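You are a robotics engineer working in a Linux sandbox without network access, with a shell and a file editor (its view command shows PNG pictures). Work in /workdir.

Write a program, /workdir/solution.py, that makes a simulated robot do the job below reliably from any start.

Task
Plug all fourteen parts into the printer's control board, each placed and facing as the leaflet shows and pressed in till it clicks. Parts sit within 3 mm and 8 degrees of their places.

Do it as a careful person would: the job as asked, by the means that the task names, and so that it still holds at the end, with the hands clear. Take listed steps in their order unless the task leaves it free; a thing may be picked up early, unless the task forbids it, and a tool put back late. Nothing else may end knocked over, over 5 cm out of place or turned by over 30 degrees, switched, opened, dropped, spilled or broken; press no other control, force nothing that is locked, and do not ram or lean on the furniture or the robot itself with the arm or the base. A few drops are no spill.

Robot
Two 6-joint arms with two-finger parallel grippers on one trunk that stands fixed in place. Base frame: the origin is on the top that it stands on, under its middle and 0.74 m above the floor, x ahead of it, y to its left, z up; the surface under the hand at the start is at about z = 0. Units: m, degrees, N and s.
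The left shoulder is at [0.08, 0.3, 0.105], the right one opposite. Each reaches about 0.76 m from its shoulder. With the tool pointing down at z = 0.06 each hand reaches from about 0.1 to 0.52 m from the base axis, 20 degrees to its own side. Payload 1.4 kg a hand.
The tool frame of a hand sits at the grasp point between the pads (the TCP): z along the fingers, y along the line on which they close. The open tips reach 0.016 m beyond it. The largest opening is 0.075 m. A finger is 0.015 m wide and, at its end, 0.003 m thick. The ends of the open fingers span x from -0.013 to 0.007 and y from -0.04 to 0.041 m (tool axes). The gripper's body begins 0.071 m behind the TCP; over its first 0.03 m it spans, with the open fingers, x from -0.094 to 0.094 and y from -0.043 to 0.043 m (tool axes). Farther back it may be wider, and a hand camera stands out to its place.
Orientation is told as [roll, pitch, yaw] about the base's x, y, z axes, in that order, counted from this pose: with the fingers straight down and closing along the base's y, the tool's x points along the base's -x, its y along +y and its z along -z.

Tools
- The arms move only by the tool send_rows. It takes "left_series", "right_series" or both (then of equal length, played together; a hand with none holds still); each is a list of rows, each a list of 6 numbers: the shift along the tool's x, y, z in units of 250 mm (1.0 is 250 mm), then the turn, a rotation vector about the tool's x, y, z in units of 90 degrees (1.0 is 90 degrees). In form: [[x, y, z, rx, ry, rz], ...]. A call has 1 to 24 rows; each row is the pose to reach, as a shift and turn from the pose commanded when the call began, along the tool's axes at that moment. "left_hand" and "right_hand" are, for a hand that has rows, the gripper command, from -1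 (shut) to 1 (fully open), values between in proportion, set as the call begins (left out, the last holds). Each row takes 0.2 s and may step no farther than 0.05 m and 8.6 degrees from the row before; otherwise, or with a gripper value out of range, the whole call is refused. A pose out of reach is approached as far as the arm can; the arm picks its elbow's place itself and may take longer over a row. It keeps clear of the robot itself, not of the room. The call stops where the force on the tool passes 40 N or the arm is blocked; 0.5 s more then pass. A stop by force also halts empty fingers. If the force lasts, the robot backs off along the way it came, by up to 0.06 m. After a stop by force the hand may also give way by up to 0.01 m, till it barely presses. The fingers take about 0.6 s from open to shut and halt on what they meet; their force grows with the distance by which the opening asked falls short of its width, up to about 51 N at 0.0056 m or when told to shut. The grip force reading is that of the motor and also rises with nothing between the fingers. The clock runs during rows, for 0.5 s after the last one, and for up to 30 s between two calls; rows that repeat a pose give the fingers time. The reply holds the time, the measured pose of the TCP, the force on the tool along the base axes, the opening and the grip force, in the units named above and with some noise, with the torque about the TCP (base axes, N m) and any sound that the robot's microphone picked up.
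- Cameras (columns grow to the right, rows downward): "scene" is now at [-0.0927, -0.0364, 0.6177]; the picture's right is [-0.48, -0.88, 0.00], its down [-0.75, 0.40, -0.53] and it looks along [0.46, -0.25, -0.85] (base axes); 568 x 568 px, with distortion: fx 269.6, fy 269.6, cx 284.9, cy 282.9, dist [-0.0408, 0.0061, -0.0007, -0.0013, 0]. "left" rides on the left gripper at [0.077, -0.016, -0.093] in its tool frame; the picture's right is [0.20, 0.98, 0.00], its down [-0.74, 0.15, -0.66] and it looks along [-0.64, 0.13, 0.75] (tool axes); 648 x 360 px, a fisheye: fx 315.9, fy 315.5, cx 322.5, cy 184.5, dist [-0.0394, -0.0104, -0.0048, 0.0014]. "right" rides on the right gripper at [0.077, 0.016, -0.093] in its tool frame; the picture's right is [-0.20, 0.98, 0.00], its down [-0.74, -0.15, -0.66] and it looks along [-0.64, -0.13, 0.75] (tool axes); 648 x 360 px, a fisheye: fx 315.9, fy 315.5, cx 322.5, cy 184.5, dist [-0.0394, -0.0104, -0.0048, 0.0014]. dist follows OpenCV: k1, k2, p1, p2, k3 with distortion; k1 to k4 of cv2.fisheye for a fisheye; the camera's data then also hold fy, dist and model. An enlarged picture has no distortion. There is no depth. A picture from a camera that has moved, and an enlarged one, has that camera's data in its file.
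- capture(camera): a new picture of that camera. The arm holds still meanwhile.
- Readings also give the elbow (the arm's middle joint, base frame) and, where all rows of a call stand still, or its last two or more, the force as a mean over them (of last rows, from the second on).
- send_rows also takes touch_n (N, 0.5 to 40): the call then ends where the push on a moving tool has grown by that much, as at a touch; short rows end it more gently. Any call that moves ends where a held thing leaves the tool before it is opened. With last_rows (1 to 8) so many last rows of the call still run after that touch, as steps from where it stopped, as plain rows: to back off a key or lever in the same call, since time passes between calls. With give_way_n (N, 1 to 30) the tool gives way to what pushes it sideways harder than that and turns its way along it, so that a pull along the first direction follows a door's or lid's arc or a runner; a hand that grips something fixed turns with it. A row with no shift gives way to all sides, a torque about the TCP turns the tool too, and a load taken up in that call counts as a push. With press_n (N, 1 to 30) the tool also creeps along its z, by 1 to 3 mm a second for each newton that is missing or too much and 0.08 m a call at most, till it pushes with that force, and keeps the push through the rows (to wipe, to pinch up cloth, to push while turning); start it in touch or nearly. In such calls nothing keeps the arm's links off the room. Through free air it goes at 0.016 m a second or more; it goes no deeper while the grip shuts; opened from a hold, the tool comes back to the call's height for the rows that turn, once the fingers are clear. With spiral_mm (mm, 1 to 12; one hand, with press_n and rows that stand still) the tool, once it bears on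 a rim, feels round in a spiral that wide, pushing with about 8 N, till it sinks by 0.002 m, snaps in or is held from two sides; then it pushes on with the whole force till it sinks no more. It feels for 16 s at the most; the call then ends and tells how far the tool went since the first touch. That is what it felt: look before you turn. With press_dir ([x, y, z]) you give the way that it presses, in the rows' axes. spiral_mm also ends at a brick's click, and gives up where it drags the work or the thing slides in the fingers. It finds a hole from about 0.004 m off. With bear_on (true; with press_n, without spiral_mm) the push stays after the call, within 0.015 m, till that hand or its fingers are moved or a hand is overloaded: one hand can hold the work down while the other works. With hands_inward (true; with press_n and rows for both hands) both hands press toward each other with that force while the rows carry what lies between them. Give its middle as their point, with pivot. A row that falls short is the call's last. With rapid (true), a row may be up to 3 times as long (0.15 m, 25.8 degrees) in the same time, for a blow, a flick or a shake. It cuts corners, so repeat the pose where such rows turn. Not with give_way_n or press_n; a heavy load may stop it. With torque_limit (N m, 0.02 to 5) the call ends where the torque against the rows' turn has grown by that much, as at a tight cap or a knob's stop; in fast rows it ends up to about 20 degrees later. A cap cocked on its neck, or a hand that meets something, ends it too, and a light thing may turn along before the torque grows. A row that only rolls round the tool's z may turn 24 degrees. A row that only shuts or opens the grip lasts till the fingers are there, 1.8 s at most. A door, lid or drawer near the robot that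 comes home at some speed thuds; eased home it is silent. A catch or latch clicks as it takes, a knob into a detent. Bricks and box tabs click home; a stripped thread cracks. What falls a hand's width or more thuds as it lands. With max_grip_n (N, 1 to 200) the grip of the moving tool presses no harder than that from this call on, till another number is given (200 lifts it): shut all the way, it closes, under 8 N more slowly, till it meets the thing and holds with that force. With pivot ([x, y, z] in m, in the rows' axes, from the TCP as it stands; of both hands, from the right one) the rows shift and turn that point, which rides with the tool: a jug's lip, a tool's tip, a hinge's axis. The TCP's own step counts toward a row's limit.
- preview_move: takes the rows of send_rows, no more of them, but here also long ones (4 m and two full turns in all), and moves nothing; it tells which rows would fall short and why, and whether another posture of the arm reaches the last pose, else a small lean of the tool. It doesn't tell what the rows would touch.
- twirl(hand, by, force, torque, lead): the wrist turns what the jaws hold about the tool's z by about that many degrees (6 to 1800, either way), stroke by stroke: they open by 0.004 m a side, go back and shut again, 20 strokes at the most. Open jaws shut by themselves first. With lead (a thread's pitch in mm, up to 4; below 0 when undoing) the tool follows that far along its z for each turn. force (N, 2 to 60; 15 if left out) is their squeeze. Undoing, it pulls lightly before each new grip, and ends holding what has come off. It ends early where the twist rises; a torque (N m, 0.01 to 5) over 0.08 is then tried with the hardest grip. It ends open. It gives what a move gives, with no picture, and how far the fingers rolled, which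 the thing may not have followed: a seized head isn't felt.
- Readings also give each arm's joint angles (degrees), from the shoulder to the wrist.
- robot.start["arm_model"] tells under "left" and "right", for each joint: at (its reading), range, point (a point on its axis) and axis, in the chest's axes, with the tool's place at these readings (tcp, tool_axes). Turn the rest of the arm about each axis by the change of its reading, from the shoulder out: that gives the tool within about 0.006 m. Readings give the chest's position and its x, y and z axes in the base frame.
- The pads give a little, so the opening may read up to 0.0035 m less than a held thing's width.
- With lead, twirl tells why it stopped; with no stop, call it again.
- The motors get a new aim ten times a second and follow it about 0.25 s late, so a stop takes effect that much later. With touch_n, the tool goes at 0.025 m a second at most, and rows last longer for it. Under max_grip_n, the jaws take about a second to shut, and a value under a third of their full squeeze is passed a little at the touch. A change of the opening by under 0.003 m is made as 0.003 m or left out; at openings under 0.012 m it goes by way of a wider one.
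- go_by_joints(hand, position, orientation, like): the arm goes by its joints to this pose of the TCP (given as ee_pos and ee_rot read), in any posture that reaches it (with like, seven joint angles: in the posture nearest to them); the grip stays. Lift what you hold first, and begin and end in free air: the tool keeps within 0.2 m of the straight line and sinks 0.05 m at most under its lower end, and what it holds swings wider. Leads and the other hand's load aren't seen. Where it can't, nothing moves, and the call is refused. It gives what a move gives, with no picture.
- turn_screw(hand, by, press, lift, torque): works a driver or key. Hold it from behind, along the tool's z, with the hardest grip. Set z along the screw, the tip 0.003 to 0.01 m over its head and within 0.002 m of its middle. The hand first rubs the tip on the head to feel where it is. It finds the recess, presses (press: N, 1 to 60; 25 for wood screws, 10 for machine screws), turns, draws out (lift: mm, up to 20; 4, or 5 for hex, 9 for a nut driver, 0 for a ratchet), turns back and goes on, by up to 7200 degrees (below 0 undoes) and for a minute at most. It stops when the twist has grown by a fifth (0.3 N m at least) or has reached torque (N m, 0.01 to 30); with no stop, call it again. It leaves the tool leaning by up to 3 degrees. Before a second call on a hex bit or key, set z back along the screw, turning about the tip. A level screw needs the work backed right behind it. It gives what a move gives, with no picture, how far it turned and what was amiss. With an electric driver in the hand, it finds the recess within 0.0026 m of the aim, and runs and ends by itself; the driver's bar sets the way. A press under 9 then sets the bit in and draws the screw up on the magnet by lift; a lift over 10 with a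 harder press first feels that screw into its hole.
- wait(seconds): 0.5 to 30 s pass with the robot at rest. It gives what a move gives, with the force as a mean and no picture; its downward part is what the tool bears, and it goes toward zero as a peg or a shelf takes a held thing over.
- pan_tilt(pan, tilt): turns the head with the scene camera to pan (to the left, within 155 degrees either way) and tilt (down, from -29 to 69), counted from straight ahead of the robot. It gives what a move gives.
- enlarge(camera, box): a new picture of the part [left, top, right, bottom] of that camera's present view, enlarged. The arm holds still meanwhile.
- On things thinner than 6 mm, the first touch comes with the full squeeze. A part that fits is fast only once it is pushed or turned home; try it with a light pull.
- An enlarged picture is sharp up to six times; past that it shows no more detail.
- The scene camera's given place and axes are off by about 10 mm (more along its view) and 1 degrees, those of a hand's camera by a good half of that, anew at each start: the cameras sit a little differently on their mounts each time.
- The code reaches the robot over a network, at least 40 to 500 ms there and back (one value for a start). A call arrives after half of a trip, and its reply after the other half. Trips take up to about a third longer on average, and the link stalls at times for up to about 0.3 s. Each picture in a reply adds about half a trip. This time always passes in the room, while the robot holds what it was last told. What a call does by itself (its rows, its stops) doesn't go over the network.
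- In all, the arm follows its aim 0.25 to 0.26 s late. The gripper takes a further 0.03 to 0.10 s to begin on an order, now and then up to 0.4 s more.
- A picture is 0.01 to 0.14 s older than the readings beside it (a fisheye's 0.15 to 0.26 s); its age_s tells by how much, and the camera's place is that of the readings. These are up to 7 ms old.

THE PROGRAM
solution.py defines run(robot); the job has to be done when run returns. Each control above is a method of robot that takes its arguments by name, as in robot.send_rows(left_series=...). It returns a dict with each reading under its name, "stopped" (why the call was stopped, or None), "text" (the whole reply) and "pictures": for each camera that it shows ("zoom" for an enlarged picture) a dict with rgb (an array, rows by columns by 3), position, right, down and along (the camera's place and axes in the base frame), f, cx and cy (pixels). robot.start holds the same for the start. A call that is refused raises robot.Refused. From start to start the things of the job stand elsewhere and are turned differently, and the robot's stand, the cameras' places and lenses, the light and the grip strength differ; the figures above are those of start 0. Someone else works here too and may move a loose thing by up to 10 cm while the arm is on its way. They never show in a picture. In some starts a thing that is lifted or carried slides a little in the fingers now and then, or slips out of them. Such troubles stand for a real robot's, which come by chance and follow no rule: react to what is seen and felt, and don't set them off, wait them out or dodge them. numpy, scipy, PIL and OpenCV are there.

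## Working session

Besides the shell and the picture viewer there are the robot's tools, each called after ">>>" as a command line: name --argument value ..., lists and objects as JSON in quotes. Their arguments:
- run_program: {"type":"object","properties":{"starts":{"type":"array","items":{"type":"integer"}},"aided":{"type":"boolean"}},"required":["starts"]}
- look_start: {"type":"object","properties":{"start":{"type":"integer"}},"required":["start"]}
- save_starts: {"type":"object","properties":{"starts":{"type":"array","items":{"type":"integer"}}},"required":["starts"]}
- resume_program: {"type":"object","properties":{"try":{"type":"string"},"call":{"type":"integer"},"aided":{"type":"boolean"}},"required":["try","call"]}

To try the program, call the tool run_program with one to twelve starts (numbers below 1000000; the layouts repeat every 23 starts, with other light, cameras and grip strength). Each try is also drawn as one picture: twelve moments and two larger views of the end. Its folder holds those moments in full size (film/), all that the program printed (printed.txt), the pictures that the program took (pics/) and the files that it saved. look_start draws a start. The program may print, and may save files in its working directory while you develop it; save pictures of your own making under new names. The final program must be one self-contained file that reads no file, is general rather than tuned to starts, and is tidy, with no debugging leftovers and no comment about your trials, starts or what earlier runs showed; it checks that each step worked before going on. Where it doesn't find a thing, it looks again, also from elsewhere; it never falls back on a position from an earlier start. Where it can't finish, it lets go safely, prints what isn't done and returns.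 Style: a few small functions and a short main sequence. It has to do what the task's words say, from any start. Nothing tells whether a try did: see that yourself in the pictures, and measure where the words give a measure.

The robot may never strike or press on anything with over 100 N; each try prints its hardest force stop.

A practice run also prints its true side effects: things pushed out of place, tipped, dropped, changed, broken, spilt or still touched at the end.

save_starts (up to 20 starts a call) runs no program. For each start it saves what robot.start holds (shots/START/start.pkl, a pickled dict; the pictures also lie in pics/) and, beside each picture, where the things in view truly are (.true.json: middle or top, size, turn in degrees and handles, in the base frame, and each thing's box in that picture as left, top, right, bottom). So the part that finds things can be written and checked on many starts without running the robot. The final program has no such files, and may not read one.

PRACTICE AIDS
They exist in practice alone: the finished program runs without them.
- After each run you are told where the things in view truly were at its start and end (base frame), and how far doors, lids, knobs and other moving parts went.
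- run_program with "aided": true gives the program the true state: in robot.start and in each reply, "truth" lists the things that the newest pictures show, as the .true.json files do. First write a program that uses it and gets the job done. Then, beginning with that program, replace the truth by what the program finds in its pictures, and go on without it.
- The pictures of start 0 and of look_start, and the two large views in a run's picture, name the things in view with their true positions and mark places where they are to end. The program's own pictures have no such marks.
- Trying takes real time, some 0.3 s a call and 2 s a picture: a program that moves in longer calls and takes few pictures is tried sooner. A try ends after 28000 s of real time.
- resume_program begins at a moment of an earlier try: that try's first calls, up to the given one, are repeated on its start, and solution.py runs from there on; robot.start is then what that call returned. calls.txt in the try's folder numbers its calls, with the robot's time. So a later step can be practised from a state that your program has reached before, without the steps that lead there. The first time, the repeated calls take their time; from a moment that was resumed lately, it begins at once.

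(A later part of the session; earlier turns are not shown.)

>>> run_program --starts '[0]' --aided true

```text
start 0: the program crashed; ended at 0 s after 1 calls; force stops 0; side effects: none; picture: runs/003_start0/film.png
truly, at the start (base frame, m): stepper driver middle [0.365, -0.029, 0.016], turned 32.0 degrees; stepper driver middle [0.27, -0.057, 0.019], turned 84.0 degrees; stepper driver middle [0.26, -0.17, 0.021], turned 180.0 degrees; stepper driver middle [0.234, -0.209, 0.016], turned -167.0 degrees; stepper driver middle [0.426, -0.382, 0.016], turned -50.0 degrees; red blade fuse middle [0.376, -0.205, 0.011], turned 104.0 degrees; blue blade fuse middle [0.182, -0.032, 0.011], turned 150.0 degrees; yellow blade fuse middle [0.355, -0.469, 0.011], turned 95.0 degrees; terminal block middle [0.134, -0.134, 0.007], turned 107.0 degrees; terminal block middle [0.137, -0.086, 0.007], turned -145.0 degrees; heater relay middle [0.376, -0.247, 0.016], turned -113.0 degrees; wireless card middle [0.268, -0.52, 0.027], turned -90.0 degrees; firmware stick middle [0.213, -0.52, 0.031], turned -90.0 degrees; board fan middle [0.268, -0.605, 0.02], turned -90.0 degrees; drop off tray middle [0.458, 0.27, 0.03], turned -90.0 degrees; electronics board middle [0.298, -0.35, 0.01], turned -90.0 degrees
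truly, at the end (base frame, m): stepper driver middle [0.365, -0.029, 0.016], turned 32.0 degrees; stepper driver middle [0.27, -0.057, 0.019], turned 84.0 degrees; stepper driver middle [0.26, -0.17, 0.021], turned 180.0 degrees; stepper driver middle [0.234, -0.209, 0.016], turned -167.0 degrees; stepper driver middle [0.426, -0.382, 0.016], turned -50.0 degrees; red blade fuse middle [0.376, -0.205, 0.011], turned 104.0 degrees; blue blade fuse middle [0.182, -0.032, 0.011], turned 150.0 degrees; yellow blade fuse middle [0.355, -0.469, 0.011], turned 95.0 degrees; terminal block middle [0.134, -0.134, 0.007], turned 107.0 degrees; terminal block middle [0.137, -0.086, 0.007], turned -145.0 degrees; heater relay middle [0.376, -0.247, 0.016], turned -113.0 degrees; wireless card middle [0.268, -0.52, 0.027], turned -90.0 degrees; firmware stick middle [0.213, -0.52, 0.031], turned -90.0 degrees; board fan middle [0.268, -0.605, 0.02], turned -90.0 degrees; drop off tray middle [0.458, 0.27, 0.03], turned -90.0 degrees; electronics board middle [0.298, -0.35, 0.01], turned -90.0 degrees
Traceback (most recent call last):
  File "solution.py", line 6, in run
    r=robot.go_by_joints(hand='right',position=[0.10,-0.62,0.25],orientation=[0,0,-90])
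Refused: it found no way there; nothing moved
```

```bash
mkdir -p /workdir/dev; cd /workdir/dev; cat > kin.py <<'EOF'
import numpy as np, pickle
from scipy.spatial.transform import Rotation as Rot
from scipy.optimize import least_squares
R0=np.diag([-1.,1.,-1.])
def rot_of(e): return Rot.from_euler('xyz',e,degrees=True).as_matrix()@R0
def eul_of(R): return Rot.from_matrix(R@R0).as_euler('xyz',degrees=True)
S=pickle.load(open('/workdir/shots/0/start.pkl','rb'))
CH=np.array([0,0,0.105])
def fk(q,hand='right',full=False):
    m=S['arm_model'][hand]
    R=np.eye(3);t=np.zeros(3);pts=[]
    for i in range(7):
        a=np.array(m['axis'][i]);p=np.array(m['point'][i])
        pts.append(R@p+t+CH)
        if not a.any(): continue
        Ri=Rot.from_rotvec(a/np.linalg.norm(a)*np.radians(q[i]-m['at'][i])).as_matrix()
        t=t+R@(p-Ri@p);R=R@Ri
    P=R@np.array(m['tcp'])+t+CH; RR=R@np.array(m['tool_axes']).T
    return (P,RR,pts) if full else (P,RR)
def ik(P,R,hand='right',q0=None):
    m=S['arm_model'][hand]; idx=[0,1,3,4,5,6]
    rg=np.array(m['range'])[idx]
    q0=np.array(m['at'] if q0 is None else q0)
    def f(x):
        q=np.zeros(7);q[idx]=x
        p,r=fk(q,hand)
        return np.r_[(p-P)*1000,np.degrees(Rot.from_matrix(r@R.T).as_rotvec())*3]
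    s=least_squares(f,np.clip(q0[idx],rg[:,0]+.01,rg[:,1]-.01),bounds=(rg[:,0],rg[:,1]))
    q=np.zeros(7);q[idx]=s.x
    return q,np.linalg.norm(s.fun)
if __name__=='__main__':
    np.set_printoptions(precision=1,suppress=True)
    for r in [0.05,0.1,0.15,0.2,0.3,0.4,0.45,0.5,0.55]:
        for z in [0.02,0.06,0.12,0.2,0.25]:
            q,e=ik(np.array([0.06+r,-0.3,z]),R0)
            print(r,z,q,round(e,1))
    for r in [0.1,0.15,0.2,0.3,0.4,0.5,0.6]:
      for pit in [-90,-60,-45,-30,30,45,60]:
            q,e=ik(np.array([0.06+r,-0.3,0.04]),rot_of([0,pit,0]))
            print(r,pit,q,round(e,1))
EOF
python3 kin.py
```

```text
0.05 0.02 [ -0.  -41.4   0.  154.9  66.5  90.   -0. ] 0.0
0.05 0.06 [ -0.  -42.5   0.  146.1  76.4  90.   -0. ] 0.0
0.05 0.12 [ -0.  -40.5   0.  132.3  88.   90.   -0. ] 3.3
0.05 0.2 [ -0.  -38.7   0.  121.7  88.   90.   -0. ] 62.1
0.05 0.25 [ -0.  -40.1   0.  114.2  88.   90.   -0. ] 95.6
0.1 0.02 [ -0.  -25.7   0.  148.5  57.1  90.   -0. ] 0.0
0.1 0.06 [ -0.  -28.4   0.  140.6  67.8  90.   -0. ] 0.0
0.1 0.12 [ -0.  -28.8   0.  127.1  81.7  90.   -0. ] 0.0
0.1 0.2 [ -0.  -29.3   0.  114.3  88.   90.   -0. ] 37.8
0.1 0.25 [ -0.  -31.3   0.  107.8  88.   90.   -0. ] 72.3
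0.15 0.02 [ -0.  -12.3   0.  140.1  52.2  90.   -0. ] 0.0
0.15 0.06 [ -0.  -15.7   0.  132.9  62.7  90.   -0. ] 0.0
0.15 0.12 [ -0.  -17.2   0.  120.3  76.9  90.   -0. ] 0.0
0.15 0.2 [ -0.  -18.3   0.  105.5  88.   90.   -0. ] 21.8
0.15 0.25 [ -0.  -21.4   0.  100.2  88.   90.   -0. ] 55.9
0.2 0.02 [ -0.   -0.8   0.  130.1  50.7  90.   -0. ] 0.0
0.2 0.06 [ -0.   -4.1   0.  123.5  60.6  90.   -0. ] 0.0
0.2 0.12 [ -0.   -6.1   0.  111.5  74.6  90.   -0. ] 0.0
0.2 0.2 [-0.  -7.1  0.  95.7 88.  90.  -0. ] 14.0
0.2 0.25 [ -0.  -11.3   0.   91.4  88.   90.   -0. ] 46.4
0.3 0.02 [ -0.   19.8   0.  105.6  54.6  90.   -0. ] 0.0
0.3 0.06 [-0.  17.2  0.  99.5 63.2 90.  -0. ] 0.0
0.3 0.12 [-0.  15.8  0.  87.7 76.5 90.  -0. ] 0.0
0.3 0.2 [-0.  13.1  0.  74.1 88.  90.  -0. ] 17.1
0.3 0.25 [-0.   8.2  0.  71.4 88.  90.  -0. ] 44.7
0.4 0.02 [-0.  41.6  0.  71.8 66.6 90.  -0. ] 0.0
0.4 0.06 [-0.  40.6  0.  64.3 75.1 90.  -0. ] 0.0
0.4 0.12 [-0.  40.9  0.  50.1 88.  90.  -0. ] 3.2
0.4 0.2 [-0.  30.9  0.  50.5 88.  90.  -0. ] 37.4
0.4 0.25 [-0.  26.1  0.  48.7 88.  90.  -0. ] 60.5
0.45 0.02 [-0.  57.3  0.  43.7 79.1 90.  -0. ] 0.0
0.45 0.06 [-0.  57.8  0.  33.4 88.  90.  -0. ] 2.6
0.45 0.12 [-0.  49.   0.  36.9 88.  90.  -0. ] 21.9
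0.45 0.2 [-0.  39.4  0.  37.7 88.  90.  -0. ] 52.6
0.45 0.25 [-0.  34.8  0.  36.4 88.  90.   0. ] 74.0
0.5 0.02 [-0.  71.9  0.  15.2 88.  90.  -0. ] 18.6
0.5 0.06 [-0.  65.4  0.  19.2 88.  90.  -0. ] 27.2
0.5 0.12 [-0. 57.  0. 23. 88. 90. -0.] 43.8
0.5 0.2 [-0.  47.8  0.  24.5 88.  90.   0. ] 71.5
0.5 0.25 [-0.  43.2  0.  23.7 88.  90.   0. ] 91.2
0.55 0.02 [-0.  73.   0.  13.8 80.6 90.   0. ] 47.1
0.55 0.06 [-0.  68.8  0.  13.8 82.7 90.   0. ] 54.8
0.55 0.12 [-0.  62.6  0.  13.8 85.1 90.   0. ] 69.5
0.55 0.2 [-0.  54.7  0.  13.8 86.4 90.   0. ] 94.5
0.55 0.25 [-0.  50.   0.  13.8 86.1 90.   0. ] 112.8
0.1 -90 [ 88.7 -88.    0.  175.   88.  171.1  84.6] 63.7
0.1 -60 [ 77.9 -88.    0.  162.   88.  144.4  68.5] 17.6
0.1 -45 [ -9.5 -88.    0.  159.9  65.1  82.9  -6.8] 6.4
0.1 -30 [ -0.  -68.2   0.  156.5  61.7  90.   -0. ] 0.0
0.1 30 [ -0.    6.4   0.  131.5  72.2  90.   -0. ] 0.0
0.1 45 [ -0.   21.4   0.  125.3  78.3  90.   -0. ] 0.0
0.1 60 [ -0.   35.5   0.  119.8  84.6  90.   -0. ] 0.0
0.15 -90 [ 88.9 -88.    0.  175.   88.  174.5  84.8] 24.4
0.15 -60 [ -0.2 -88.    0.  167.7  44.8  89.9  -0.1] 17.2
0.15 -45 [ -0.  -73.7   0.  163.2  45.4  90.   -0. ] 0.0
0.15 -30 [ -0.  -50.7   0.  154.9  45.8  90.   -0. ] 0.0
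0.15 30 [ -0.   16.2   0.  119.2  74.6  90.   -0. ] 0.0
0.15 45 [ -0.   30.    0.  111.7  83.4  90.   -0. ] 0.0
0.15 60 [ -0.   40.7   0.  108.5  88.   90.   -0. ] 13.2
0.2 -90 [ -0.2 -88.    0.  175.   20.2  89.8  -0.1] 63.3
0.2 -60 [ -0.  -76.3   0.  173.1  23.2  90.   -0. ] 0.0
0.2 -45 [ -0.  -52.7   0.  161.9  25.8  90.   -0. ] 0.0
0.2 -30 [ -0.  -34.3   0.  150.2  34.1  90.   -0. ] 0.0
0.2 30 [ -0.   25.7   0.  105.6  78.7  90.   -0. ] 0.0
0.2 45 [-0.  37.7  0.  98.  88.  90.  -0. ] 5.4
0.2 60 [-0.  43.2  0.  99.7 88.  90.  -0. ] 37.8
0.3 -90 [ -0.   -2.8   0.  175.  -72.7  90.   -0. ] 42.5
0.3 -60 [ -0.  -25.1   0.  164.2 -19.1  90.   -0. ] 0.0
0.3 -45 [ -0.  -18.5   0.  149.2   4.3  90.   -0. ] 0.0
0.3 -30 [ -0.   -7.6   0.  133.9  23.7  90.   -0. ] 0.0
0.3 30 [-0.  43.5  0.  75.7 88.  90.  -0. ] 10.3
0.3 45 [-0.  45.8  0.  78.4 88.  90.  -0. ] 47.1
0.3 60 [-0.  48.3  0.  81.2 88.  90.  -0. ] 83.6
0.4 -90 [ -0.   20.6   0.  161.2 -88.   90.   -0. ] 12.8
0.4 -60 [ -0.    1.7   0.  144.6 -26.3  90.   -0. ] 0.0
0.4 -45 [ -0.    5.    0.  128.9   1.   90.   -0. ] 0.0
0.4 -30 [ -0.   13.8   0.  111.2  25.   90.   -0. ] 0.0
0.4 30 [-0.  53.9  0.  53.6 88.  90.  -0. ] 51.0
0.4 45 [-0.  54.4  0.  57.4 88.  90.   0. ] 89.2
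0.4 60 [-0.  55.   0.  61.1 88.  90.   0. ] 127.3
0.5 -90 [ -0.   35.2   0.  138.3 -83.5  90.   -0. ] 0.0
0.5 -60 [ -0.   20.8   0.  120.5 -21.2  90.   -0. ] 0.0
0.5 -45 [ -0.   24.9   0.  103.1   7.   90.   -0. ] 0.0
0.5 -30 [-0.  34.9  0.  80.6 34.5 90.  -0. ] 0.0
0.5 30 [-0.  64.9  0.  30.1 88.  90.   0. ] 96.8
0.5 45 [-0.  63.9  0.  35.2 88.  90.   0. ] 134.6
0.5 60 [-0.  63.3  0.  40.  88.  90.   0. ] 172.6
0.6 -90 [ -0.   46.2   0.  111.3 -67.6  90.   -0. ] 0.0
0.6 -60 [-0.  39.3  0.  90.5 -9.9 90.  -0. ] 0.0
0.6 -45 [-0.  46.9  0.  66.9 21.1 90.  -0. ] 0.0
0.6 -30 [-0.  71.7  0.  13.8 63.2 90.  -0. ] 4.8
0.6 30 [-0.  72.8  0.  13.8 82.8 90.   0. ] 151.4
0.6 45 [-0.  73.6  0.  13.8 87.9 90.   0. ] 187.5
0.6 60 [-0.  72.   0.  19.3 88.  90.   0. ] 223.7
```

```bash
cd /workdir; cat > solution.py <<'EOF'
import numpy as np, cv2, pickle
from scipy.spatial.transform import Rotation as Rot
R0=np.diag([-1.,1.,-1.])
def rot_of(e): return Rot.from_euler('xyz',e,degrees=True).as_matrix()@R0
def run(robot):
    r=robot.go_by_joints(hand='right',position=[0.08,-0.55,0.13],orientation=[0,0,-85])
    print(r['text'])
    r=robot.capture(camera='scene')
    print(r['text'])
    for box in ([95,70,255,230],[220,60,420,260],[90,130,190,230],[160,110,260,210],[230,90,330,190],[310,70,410,170],[190,230,310,350],[280,210,380,310],[340,180,440,280]):
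        r=robot.enlarge(camera='scene',box=box)
        p=r['pictures']['zoom']
        print({k:(v if k!='rgb' else v.shape) for k,v in p.items()}, r.get('time'))
    print(r.get('truth'))
EOF
```

```text
(no output)
```

>>> run_program --starts '[0]' --aided true

```text
start 0: the program ran to its end; ended at 6 s after 11 calls; force stops 0; side effects: none; picture: runs/004_start0/film.png
truly, at the start (base frame, m): stepper driver middle [0.365, -0.029, 0.016], turned 32.0 degrees; stepper driver middle [0.27, -0.057, 0.019], turned 84.0 degrees; stepper driver middle [0.26, -0.17, 0.021], turned 180.0 degrees; stepper driver middle [0.234, -0.209, 0.016], turned -167.0 degrees; stepper driver middle [0.426, -0.382, 0.016], turned -50.0 degrees; red blade fuse middle [0.376, -0.205, 0.011], turned 104.0 degrees; blue blade fuse middle [0.182, -0.032, 0.011], turned 150.0 degrees; yellow blade fuse middle [0.355, -0.469, 0.011], turned 95.0 degrees; terminal block middle [0.134, -0.134, 0.007], turned 107.0 degrees; terminal block middle [0.137, -0.086, 0.007], turned -145.0 degrees; heater relay middle [0.376, -0.247, 0.016], turned -113.0 degrees; wireless card middle [0.268, -0.52, 0.027], turned -90.0 degrees; firmware stick middle [0.213, -0.52, 0.031], turned -90.0 degrees; board fan middle [0.268, -0.605, 0.02], turned -90.0 degrees; drop off tray middle [0.458, 0.27, 0.03], turned -90.0 degrees; electronics board middle [0.298, -0.35, 0.01], turned -90.0 degrees
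truly, at the end (base frame, m): stepper driver middle [0.365, -0.029, 0.016], turned 32.0 degrees; stepper driver middle [0.27, -0.057, 0.019], turned 84.0 degrees; stepper driver middle [0.26, -0.17, 0.021], turned 180.0 degrees; stepper driver middle [0.234, -0.209, 0.016], turned -167.0 degrees; stepper driver middle [0.426, -0.382, 0.016], turned -50.0 degrees; red blade fuse middle [0.376, -0.205, 0.011], turned 104.0 degrees; blue blade fuse middle [0.182, -0.032, 0.011], turned 150.0 degrees; yellow blade fuse middle [0.355, -0.469, 0.011], turned 95.0 degrees; terminal block middle [0.134, -0.134, 0.007], turned 107.0 degrees; terminal block middle [0.137, -0.086, 0.007], turned -145.0 degrees; heater relay middle [0.376, -0.247, 0.016], turned -113.0 degrees; wireless card middle [0.268, -0.52, 0.027], turned -90.0 degrees; firmware stick middle [0.213, -0.52, 0.031], turned -90.0 degrees; board fan middle [0.268, -0.605, 0.02], turned -90.0 degrees; drop off tray middle [0.458, 0.27, 0.03], turned -90.0 degrees; control board case middle [0.258, -0.35, 0.023], turned -90.0 degrees
83,  0.4043, -0.5258]), 'along': array([ 0.4626, -0.25  , -0.8506]), 'f': 1483.3, 'cx': -303.9, 'cy': 580.3, 'age_s': 0.032, 'rgb': (568, 568, 3)} None
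[{'name': 'stepper driver', 'centre': [0.365, -0.029, 0.016], 'size': [0.015, 0.02, 0.024], 'yaw': 32.0, 'tilt': 90, 'foot_top_z': [0.008, 0.023]}, {'name': 'stepper driver', 'centre': [0.27, -0.057, 0.019], 'size': [0.015, 0.02, 0.024], 'yaw': 84.0, 'tilt': 90, 'foot_top_z': [0.008, 0.03]}, {'name': 'stepper driver', 'centre': [0.26, -0.17, 0.021], 'size': [0.015, 0.02, 0.024], 'yaw': 180.0, 'tilt': 127, 'foot_top_z': [0.007, 0.034]}, {'name': 'stepper driver', 'centre': [0.234, -0.209, 0.016], 'size': [0.015, 0.02, 0.024], 'yaw': -167.0, 'tilt': 90, 'foot_top_z': [0.008, 0.023]}, {'name': 'stepper driver', 'centre': [0.426, -0.382, 0.016], 'size': [0.015, 0.02, 0.024], 'yaw': -50.0, 'tilt': 90, 'foot_top_z': [0.008, 0.023]}, {'name': 'red blade fuse', 'centre': [0.376, -0.205, 0.011], 'size': [0.019, 0.005, 0.019], 'yaw': 104.0, 'tilt': 90, 'foot_top_z': [0.008, 0.013]}, {'name': 'blue blade fuse', 'centre': [0.182, -0.032, 0.011], 'size': [0.019, 0.005, 0.019], 'yaw': 150.0, 'tilt': 90, 'foot_top_z': [0.008, 0.013]}, {'name': 'yellow blade fuse', 'centre': [0.355, -0.469, 0.011], 'size': [0.019, 0.005, 0.019], 'yaw': 95.0, 'tilt': 90, 'foot_top_z': [0.008, 0.013]}, {'name': 'terminal block', 'centre': [0.134, -0.134, 0.007], 'size': [0.022, 0.014, 0.019], 'yaw': 107.0, 'tilt': 90, 'foot_top_z': [0.0, 0.014]}, {'name': 'terminal block', 'centre': [0.137, -0.086, 0.007], 'size': [0.022, 0.014, 0.019], 'yaw': -145.0, 'tilt': 90, 'foot_top_z': [0.0, 0.014]}, {'name': 'heater relay', 'centre': [0.376, -0.247, 0.016], 'size': [0.016, 0.023, 0.03], 'yaw': -113.0, 'tilt': 90, 'foot_top_z': [0.008, 0.024]}, {'name': 'wireless card', 'centre': [0.268, -0.52, 0.027], 'size': [0.024, 0.006, 0.034], 'yaw': -90.0, 'tilt': 0, 'foot_top_z': [0.01, 0.044]}, {'name': 'firmware stick',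 'centre': [0.213, -0.52, 0.031], 'size': [0.018, 0.009, 0.042], 'yaw': -90.0, 'tilt': 0, 'foot_top_z': [0.01, 0.052]}, {'name': 'board fan', 'centre': [0.268, -0.605, 0.02], 'size': [0.04, 0.04, 0.01], 'yaw': -90.0, 'tilt': 0, 'foot_top_z': [0.015, 0.025]}, {'name': 'drop off tray', 'centre': [0.458, 0.27, 0.03], 'size': [0.24, 0.36, 0.06], 'yaw': -90.0, 'tilt': 0, 'foot_top_z': [0.0, 0.06]}, {'name': 'control board case', 'centre': [0.258, -0.35, 0.023], 'size': [0.216, 0.152, 0.029], 'yaw': -90.0, 'tilt': 0, 'foot_top_z': [0.008, 0.037]}]
```

```bash
cd /workdir; ls runs/004_start0 runs/004_start0/pics; cat runs/004_start0/calls.txt | cut -c1-200; head -c 3500 runs/004_start0/printed.txt
```

```text
runs/004_start0:
calls.txt
film
film.png
pics
printed.txt
solution.py

runs/004_start0/pics:
000_left.json
000_left.png
000_right.json
000_right.png
000_scene.json
000_scene.png
002_scene.json
002_scene.png
003_zoom.json
003_zoom.png
004_zoom.json
004_zoom.png
005_zoom.json
005_zoom.png
006_zoom.json
006_zoom.png
007_zoom.json
007_zoom.png
008_zoom.json
008_zoom.png
009_zoom.json
009_zoom.png
010_zoom.json
010_zoom.png
011_zoom.json
011_zoom.png
1 1.8 s go_by_joints
2 2.1 s capture
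3 2.5 s enlarge
4 2.9 s enlarge
5 3.3 s enlarge
6 3.6 s enlarge
7 4.0 s enlarge
8 4.4 s enlarge
9 4.8 s enlarge
10 5.2 s enlarge
11 5.6 s enlarge
time: 1.8
left_ee_pos: [0.3974, 0.2941, 0.1174]
left_ee_rot: [-0.6, 0.2, 0.3]
left_ft_force: [-0.3, -0.2, 0.9]
left_ft_torque: [0.0, -0.01, 0.02]
left_opening: 0.075
left_gripper_force: 0.2
left_joint angles: [0.6, 24.7, 0.0, 76.3, 79.3, 89.4, 0.9]
left_elbow: [0.1901, 0.2989, 0.3449]
right_ee_pos: [0.0819, -0.5517, 0.1292]
right_ee_rot: [-0.2, 0.7, -85.1]
right_ft_force: [0.7, -4.9, 2.9]
right_ft_torque: [0.02, -0.03, -0.07]
right_opening: 0.075
right_gripper_force: 0.1
right_joint angles: [-84.9, 5.9, 0.0, 97.5, 77.2, 90.2, 0.2]
right_elbow: [0.064, -0.3469, 0.368]
chest position: [-0.0001, 0.0001, 0.1049]
chest axes: [[1.0, -0.0001, 0.0], [0.0001, 1.0, 0.0], [0.0, 0.0, 1.0]]
head pan, tilt: [-28.4, 58.3]
taken
{'position': array([-0.0927, -0.0364,  0.6177]), 'right': array([-0.4754, -0.8798,  0.    ]), 'down': array([-0.7483,  0.4043, -0.5258]), 'along': array([ 0.4626, -0.25  , -0.8506]), 'f': 911.7, 'cx': 667.4, 'cy': 747.0, 'age_s': 0.054, 'rgb': (568, 568, 3)} None
{'position': array([-0.0927, -0.0364,  0.6177]), 'right': array([-0.4754, -0.8798,  0.    ]), 'down': array([-0.7483,  0.4043, -0.5258]), 'along': array([ 0.4626, -0.25  , -0.8506]), 'f': 736.7, 'cx': 182.8, 'cy': 630.6, 'age_s': 0.043, 'rgb': (568, 568, 3)} None
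{'position': array([-0.0927, -0.0364,  0.6177]), 'right': array([-0.4754, -0.8798,  0.    ]), 'down': array([-0.7483,  0.4043, -0.5258]), 'along': array([ 0.4626, -0.25  , -0.8506]), 'f': 1457.7, 'cx': 1083.5, 'cy': 852.9, 'age_s': 0.055, 'rgb': (568, 568, 3)} None
{'position': array([-0.0927, -0.0364,  0.6177]), 'right': array([-0.4754, -0.8798,  0.    ]), 'down': array([-0.7483,  0.4043, -0.5258]), 'along': array([ 0.4626, -0.25  , -0.8506]), 'f': 1478.4, 'cx': 701.7, 'cy': 968.8, 'age_s': 0.044, 'rgb': (568, 568, 3)} None
{'position': array([-0.0927, -0.0364,  0.6177]), 'right': array([-0.4754, -0.8798,  0.    ]), 'down': array([-0.7483,  0.4043, -0.5258]), 'along': array([ 0.4626, -0.25  , -0.8506]), 'f': 1478.4, 'cx': 310.2, 'cy': 1079.4, 'age_s': 0.033, 'rgb': (568, 568, 3)} None
{'position': array([-0.0927, -0.0364,  0.6177]), 'right': array([-0.4754, -0.8798,  0.    ]), 'down': array([-0.7483,  0.4043, -0.5258]), 'along': array([ 0.4626, -0.25  , -0.8506]), 'f': 1444.6, 'cx': -131.1, 'cy': 1177.1, 'age_s': 0.022, 'rgb': (568, 568, 3)} None
{'position': array([-0.0927, -0.0364,  0.6177]), 'right': array([-0.4754, -0.8798,  0.    ]), 'down': array([-0.7483,  0.4043, -0.5258]), 'along': array([ 0.4626, -0.25  , -0.8506]), 'f': 1268.5, 'cx': 449.4, 'cy': 249.9, 'age_s': 0.044, 'rgb': (568, 568, 3)} None
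{'position': array([-0.0927, -0.0364,  0.6177]), 'right': array([-0.4754, -0.8798,  0.    ]), 'down': array([-0.7483,  0.4043, -0.5258]), 'along': array([ 0.4626, -0.25  , -0.8506]), 'f': 1517.6, 'cx': 27.7, 'cy': 413.7, 'age_s': 0.033, 'rgb': (568, 568, 3)} None
{'position': array([-0.0927, -0.0364,  0.6177]), 'right': array([-0.4754, -0.8798,  0.    ]), 'down': array([-0.7483,  0.4043, -0.5258]), 'along': array([ 0.4626, -0.25  , -0.8506]), 'f': 1483.3, 'cx': -303.9, 'cy': 580.3, 'age_s': 0.032, 'rgb': (568, 568, 3)} None
[{'name': 'stepper driver', 'centre': [0.365, -0.029, 0.016], 'size': [0.015, 0.02, 0.024], 'yaw': 32.0, 'tilt': 90, 'foot_top_z': [0.008, 0.023]}, {'name': 'stepper driver', 'centre': [0.27, -0.057, 0.019], 'size': [0.015, 0.02, 0.024], 'yaw': 84.0, 'tilt': 90, 'foot_top_z': [0.008, 0.03]}, {'name': 'stepper driver', 'centre': [0.26, -0.17, 0.021], 'size': [0.015, 0.02, 0.024], 'yaw': 1
```

View /workdir/runs/004_start0/film.png

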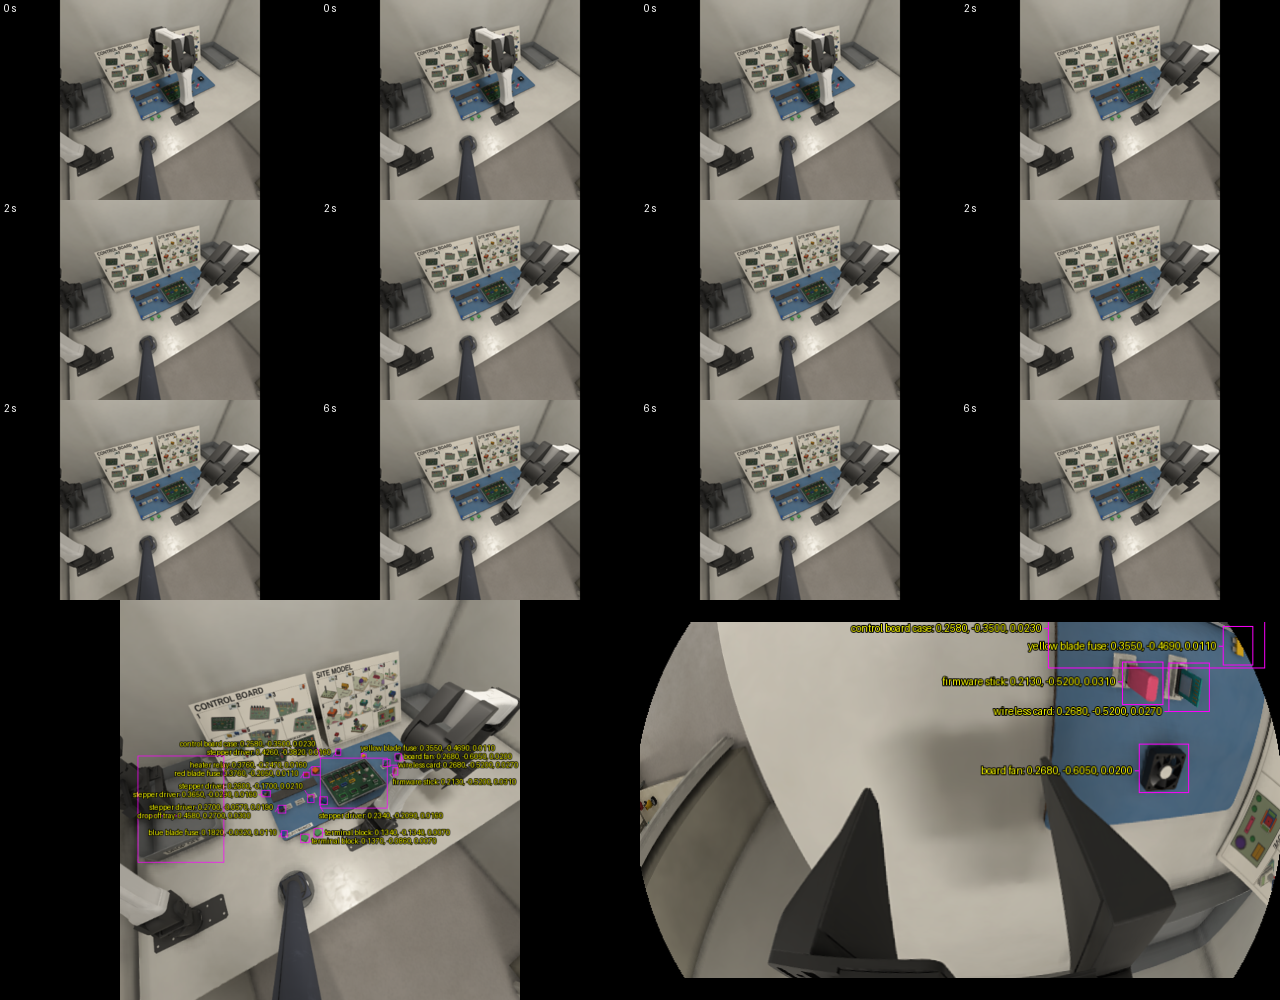

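```bash
cd /workdir; cat > dev/mont.py <<'EOF'
import sys,cv2,numpy as np
def mont(ims,cols,out,size=None):
    ims=[cv2.imread(i) if isinstance(i,str) else i for i in ims]
    if size: ims=[cv2.resize(i,(size,int(round(size*i.shape[0]/i.shape[1]))),interpolation=cv2.INTER_AREA if i.shape[1]>size else cv2.INTER_CUBIC) for i in ims]
    h=max(i.shape[0] for i in ims);w=max(i.shape[1] for i in ims)
    rows=(len(ims)+cols-1)//cols
    M=np.zeros((rows*h,cols*w,3),np.uint8)
    for k,i in enumerate(ims):
        M[k//cols*h:k//cols*h+i.shape[0],k%cols*w:k%cols*w+i.shape[1]]=i
    cv2.imwrite(out,M)
if __name__=='__main__':
    mont(sys.argv[4:],int(sys.argv[2]),sys.argv[1],int(sys.argv[3]) or None)
EOF
p=runs/004_start0/pics; python3 dev/mont.py /tmp/a.png 2 0 $p/003_zoom.png $p/005_zoom.png $p/006_zoom.png $p/007_zoom.png; python3 dev/mont.py /tmp/b.png 2 0 $p/009_zoom.png $p/010_zoom.png
```

```text
(no output)
```

View /tmp/a.png

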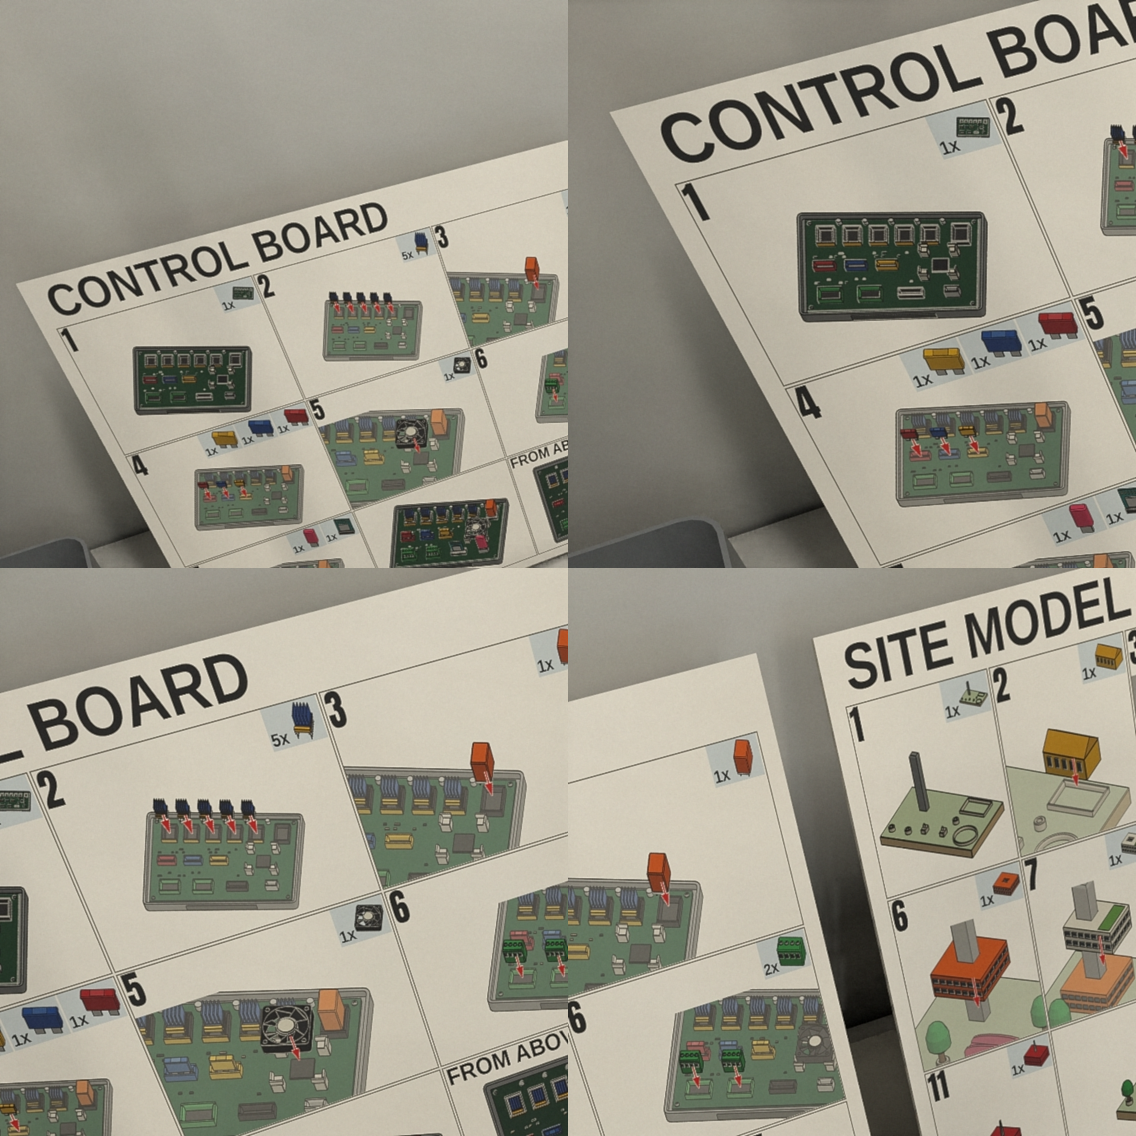

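View /tmp/b.png

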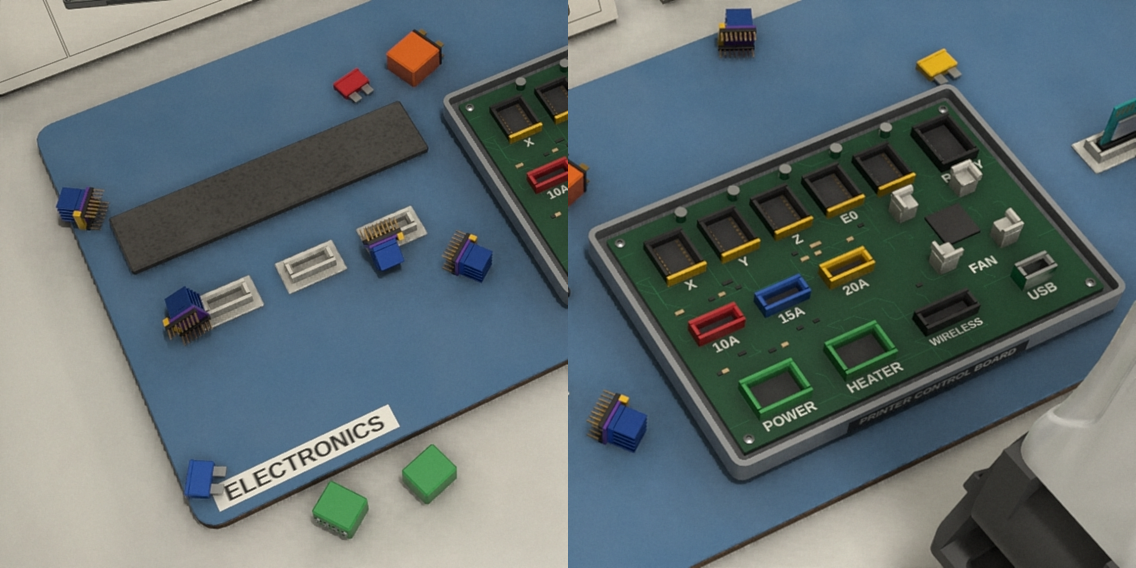

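```bash
cd /workdir; cat > solution.py <<'EOF'
import numpy as np, cv2, pickle
from scipy.spatial.transform import Rotation as Rot
R0=np.diag([-1.,1.,-1.])
def rot_of(e): return Rot.from_euler('xyz',e,degrees=True).as_matrix()@R0
def proj(p,P):
    d=np.array(P)-p['position']; x=d@p['right']/(d@p['along']); y=d@p['down']/(d@p['along'])
    r2=x*x+y*y;k=p['dist']; s=1+k[0]*r2+k[1]*r2*r2
    return np.array([p['f']*x*s+p['cx'],p['f']*y*s+p['cy']])
def run(robot):
    r=robot.go_by_joints(hand='right',position=[0.08,-0.55,0.13],orientation=[0,0,-85])
    r=robot.capture(camera='scene')
    p=r['pictures']['scene']
    for box in ([130,180,200,250],[180,165,250,235],[215,150,285,220],[180,135,240,195],[225,125,285,185]):
        robot.enlarge(camera='scene',box=box)
    for t in robot.start['truth']:
        if t['size'][0]<0.05:
            u,v=proj(p,t['centre'])
            robot.enlarge(camera='scene',box=[int(u-20),int(v-20),int(u+20),int(v+20)])
    r=robot.go_by_joints(hand='right',position=[0.30,-0.35,0.13],orientation=[0,0,0])
    print(r['text'])
    r=robot.capture(camera='right')
    for box in ([224,0,424,112],[124,0,324,112],[324,0,524,112],[224,80,424,192]):
        r=robot.enlarge(camera='right',box=box)
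        p=r['pictures']['zoom']
        print({k:(v if k!='rgb' else v.shape) for k,v in p.items()}, r.get('time'))
EOF
```

```text
(no output)
```

>>> run_program --starts '[0]' --aided true

```text
start 0: the program ran to its end; ended at 14 s after 27 calls; force stops 0; side effects: none; picture: runs/005_start0/film.png
truly, at the start (base frame, m): stepper driver middle [0.365, -0.029, 0.016], turned 32.0 degrees; stepper driver middle [0.27, -0.057, 0.019], turned 84.0 degrees; stepper driver middle [0.26, -0.17, 0.021], turned 180.0 degrees; stepper driver middle [0.234, -0.209, 0.016], turned -167.0 degrees; stepper driver middle [0.426, -0.382, 0.016], turned -50.0 degrees; red blade fuse middle [0.376, -0.205, 0.011], turned 104.0 degrees; blue blade fuse middle [0.182, -0.032, 0.011], turned 150.0 degrees; yellow blade fuse middle [0.355, -0.469, 0.011], turned 95.0 degrees; terminal block middle [0.134, -0.134, 0.007], turned 107.0 degrees; terminal block middle [0.137, -0.086, 0.007], turned -145.0 degrees; heater relay middle [0.376, -0.247, 0.016], turned -113.0 degrees; wireless card middle [0.268, -0.52, 0.027], turned -90.0 degrees; firmware stick middle [0.213, -0.52, 0.031], turned -90.0 degrees; board fan middle [0.268, -0.605, 0.02], turned -90.0 degrees; drop off tray middle [0.458, 0.27, 0.03], turned -90.0 degrees; electronics board middle [0.298, -0.35, 0.01], turned -90.0 degrees
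truly, at the end (base frame, m): stepper driver middle [0.365, -0.029, 0.016], turned 32.0 degrees; stepper driver middle [0.27, -0.057, 0.019], turned 84.0 degrees; stepper driver middle [0.26, -0.17, 0.021], turned 180.0 degrees; stepper driver middle [0.234, -0.209, 0.016], turned -167.0 degrees; stepper driver middle [0.426, -0.382, 0.016], turned -50.0 degrees; red blade fuse middle [0.376, -0.205, 0.011], turned 104.0 degrees; blue blade fuse middle [0.182, -0.032, 0.011], turned 150.0 degrees; yellow blade fuse middle [0.355, -0.469, 0.011], turned 95.0 degrees; terminal block middle [0.134, -0.134, 0.007], turned 107.0 degrees; terminal block middle [0.137, -0.086, 0.007], turned -145.0 degrees; heater relay middle [0.376, -0.247, 0.016], turned -113.0 degrees; wireless card middle [0.268, -0.52, 0.027], turned -90.0 degrees; firmware stick middle [0.213, -0.52, 0.031], turned -90.0 degrees; board fan middle [0.268, -0.605, 0.02], turned -90.0 degrees; control board case middle [0.258, -0.35, 0.023], turned -90.0 degrees; drop off tray middle [0.458, 0.27, 0.03], turned -90.0 degrees
time: 11.4
left_ee_pos: [0.3973, 0.2944, 0.1174]
left_ee_rot: [-0.6, 0.2, 0.4]
left_ft_force: [0.0, -0.6, -0.4]
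left_ft_torque: [0.0, 0.0, 0.0]
left_opening: 0.075
left_gripper_force: 0.1
left_joint angles: [0.5, 24.7, 0.0, 76.3, 79.3, 89.4, 0.9]
left_elbow: [0.1901, 0.2989, 0.3449]
right_ee_pos: [0.3054, -0.3512, 0.1276]
right_ee_rot: [0.3, -0.1, -1.1]
right_ft_force: [5.9, -1.1, 2.8]
right_ft_torque: [0.01, -0.09, -0.03]
right_opening: 0.075
right_gripper_force: 0.1
right_joint angles: [-10.4, 4.7, 0.0, 99.1, 76.2, 89.7, -9.3]
right_elbow: [0.101, -0.3071, 0.368]
chest position: [-0.0001, 0.0001, 0.1049]
chest axes: [[1.0, 0.0001, 0.0], [-0.0001, 1.0, 0.0], [0.0, 0.0, 1.0]]
head pan, tilt: [-28.4, 58.3]
{'position': array([ 0.2272, -0.3328,  0.2208]), 'right': array([0.2158, 0.9764, 0.0037]), 'down': array([ 0.7333, -0.1646,  0.6598]), 'along': array([ 0.6447, -0.1396, -0.7515]), 'f': 843.3, 'cx': 318.6, 'cy': 722.4, 'age_s': 0.194, 'rgb': (648, 648, 3)} None
{'position': array([ 0.2272, -0.3328,  0.2207]), 'right': array([0.2158, 0.9764, 0.0037]), 'down': array([ 0.7334, -0.1646,  0.6597]), 'along': array([ 0.6447, -0.1396, -0.7515]), 'f': 706.8, 'cx': 644.1, 'cy': 706.6, 'age_s': 0.193, 'rgb': (648, 648, 3)} None
{'position': array([ 0.2271, -0.3328,  0.2207]), 'right': array([0.2158, 0.9765, 0.0037]), 'down': array([ 0.7334, -0.1646,  0.6597]), 'along': array([ 0.6446, -0.1396, -0.7516]), 'f': 698.0, 'cx': -3.6, 'cy': 704.3, 'age_s': 0.206, 'rgb': (648, 648, 3)} None
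{'position': array([ 0.2271, -0.3328,  0.2207]), 'right': array([0.2157, 0.9765, 0.0037]), 'down': array([ 0.7335, -0.1645,  0.6596]), 'along': array([ 0.6446, -0.1395, -0.7516]), 'f': 941.2, 'cx': 318.6, 'cy': 481.9, 'age_s': 0.204, 'rgb': (648, 648, 3)} None
```

```bash
cd /workdir; p=runs/005_start0/pics; ls $p/*.png | tr '\n' ' '; python3 dev/mont.py /tmp/a.png 3 480 $p/00[3-7]_zoom.png $p/027_zoom.png; python3 dev/mont.py /tmp/b.png 5 300 $p/00[89]_zoom.png $p/01*_zoom.png $p/02[01]_zoom.png
```

```text
runs/005_start0/pics/000_left.png runs/005_start0/pics/000_right.png runs/005_start0/pics/000_scene.png runs/005_start0/pics/002_scene.png runs/005_start0/pics/003_zoom.png runs/005_start0/pics/004_zoom.png runs/005_start0/pics/005_zoom.png runs/005_start0/pics/006_zoom.png runs/005_start0/pics/007_zoom.png runs/005_start0/pics/008_zoom.png runs/005_start0/pics/009_zoom.png runs/005_start0/pics/010_zoom.png runs/005_start0/pics/011_zoom.png runs/005_start0/pics/012_zoom.png runs/005_start0/pics/013_zoom.png runs/005_start0/pics/014_zoom.png runs/005_start0/pics/015_zoom.png runs/005_start0/pics/017_zoom.png runs/005_start0/pics/018_zoom.png runs/005_start0/pics/019_zoom.png runs/005_start0/pics/020_zoom.png runs/005_start0/pics/021_zoom.png runs/005_start0/pics/022_zoom.png runs/005_start0/pics/024_right.png runs/005_start0/pics/025_zoom.png runs/005_start0/pics/026_zoom.png runs/005_start0/pics/028_zoom.png runs/005_start0/pics/029_zoom.png [ WARN:0@0.063] global loadsave.cpp:275 findDecoder imread_('runs/005_start0/pics/027_zoom.png'): can't open/read file: check file path/integrity
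Traceback (most recent call last):
  File "/workdir/dev/mont.py", line 12, in <module>
    mont(sys.argv[4:],int(sys.argv[2]),sys.argv[1],int(sys.argv[3]) or None)
    ~~~~^^^^^^^^^^^^^^^^^^^^^^^^^^^^^^^^^^^^^^^^^^^^^^^^^^^^^^^^^^^^^^^^^^^^
  File "/workdir/dev/mont.py", line 4, in mont
    if size: ims=[cv2.resize(i,(size,int(round(size*i.shape[0]/i.shape[1]))),interpolation=cv2.INTER_AREA if i.shape[1]>size else cv2.INTER_CUBIC) for i in ims]
                                                    ^^^^^^^
AttributeError: 'NoneType' object has no attribute 'shape'
```

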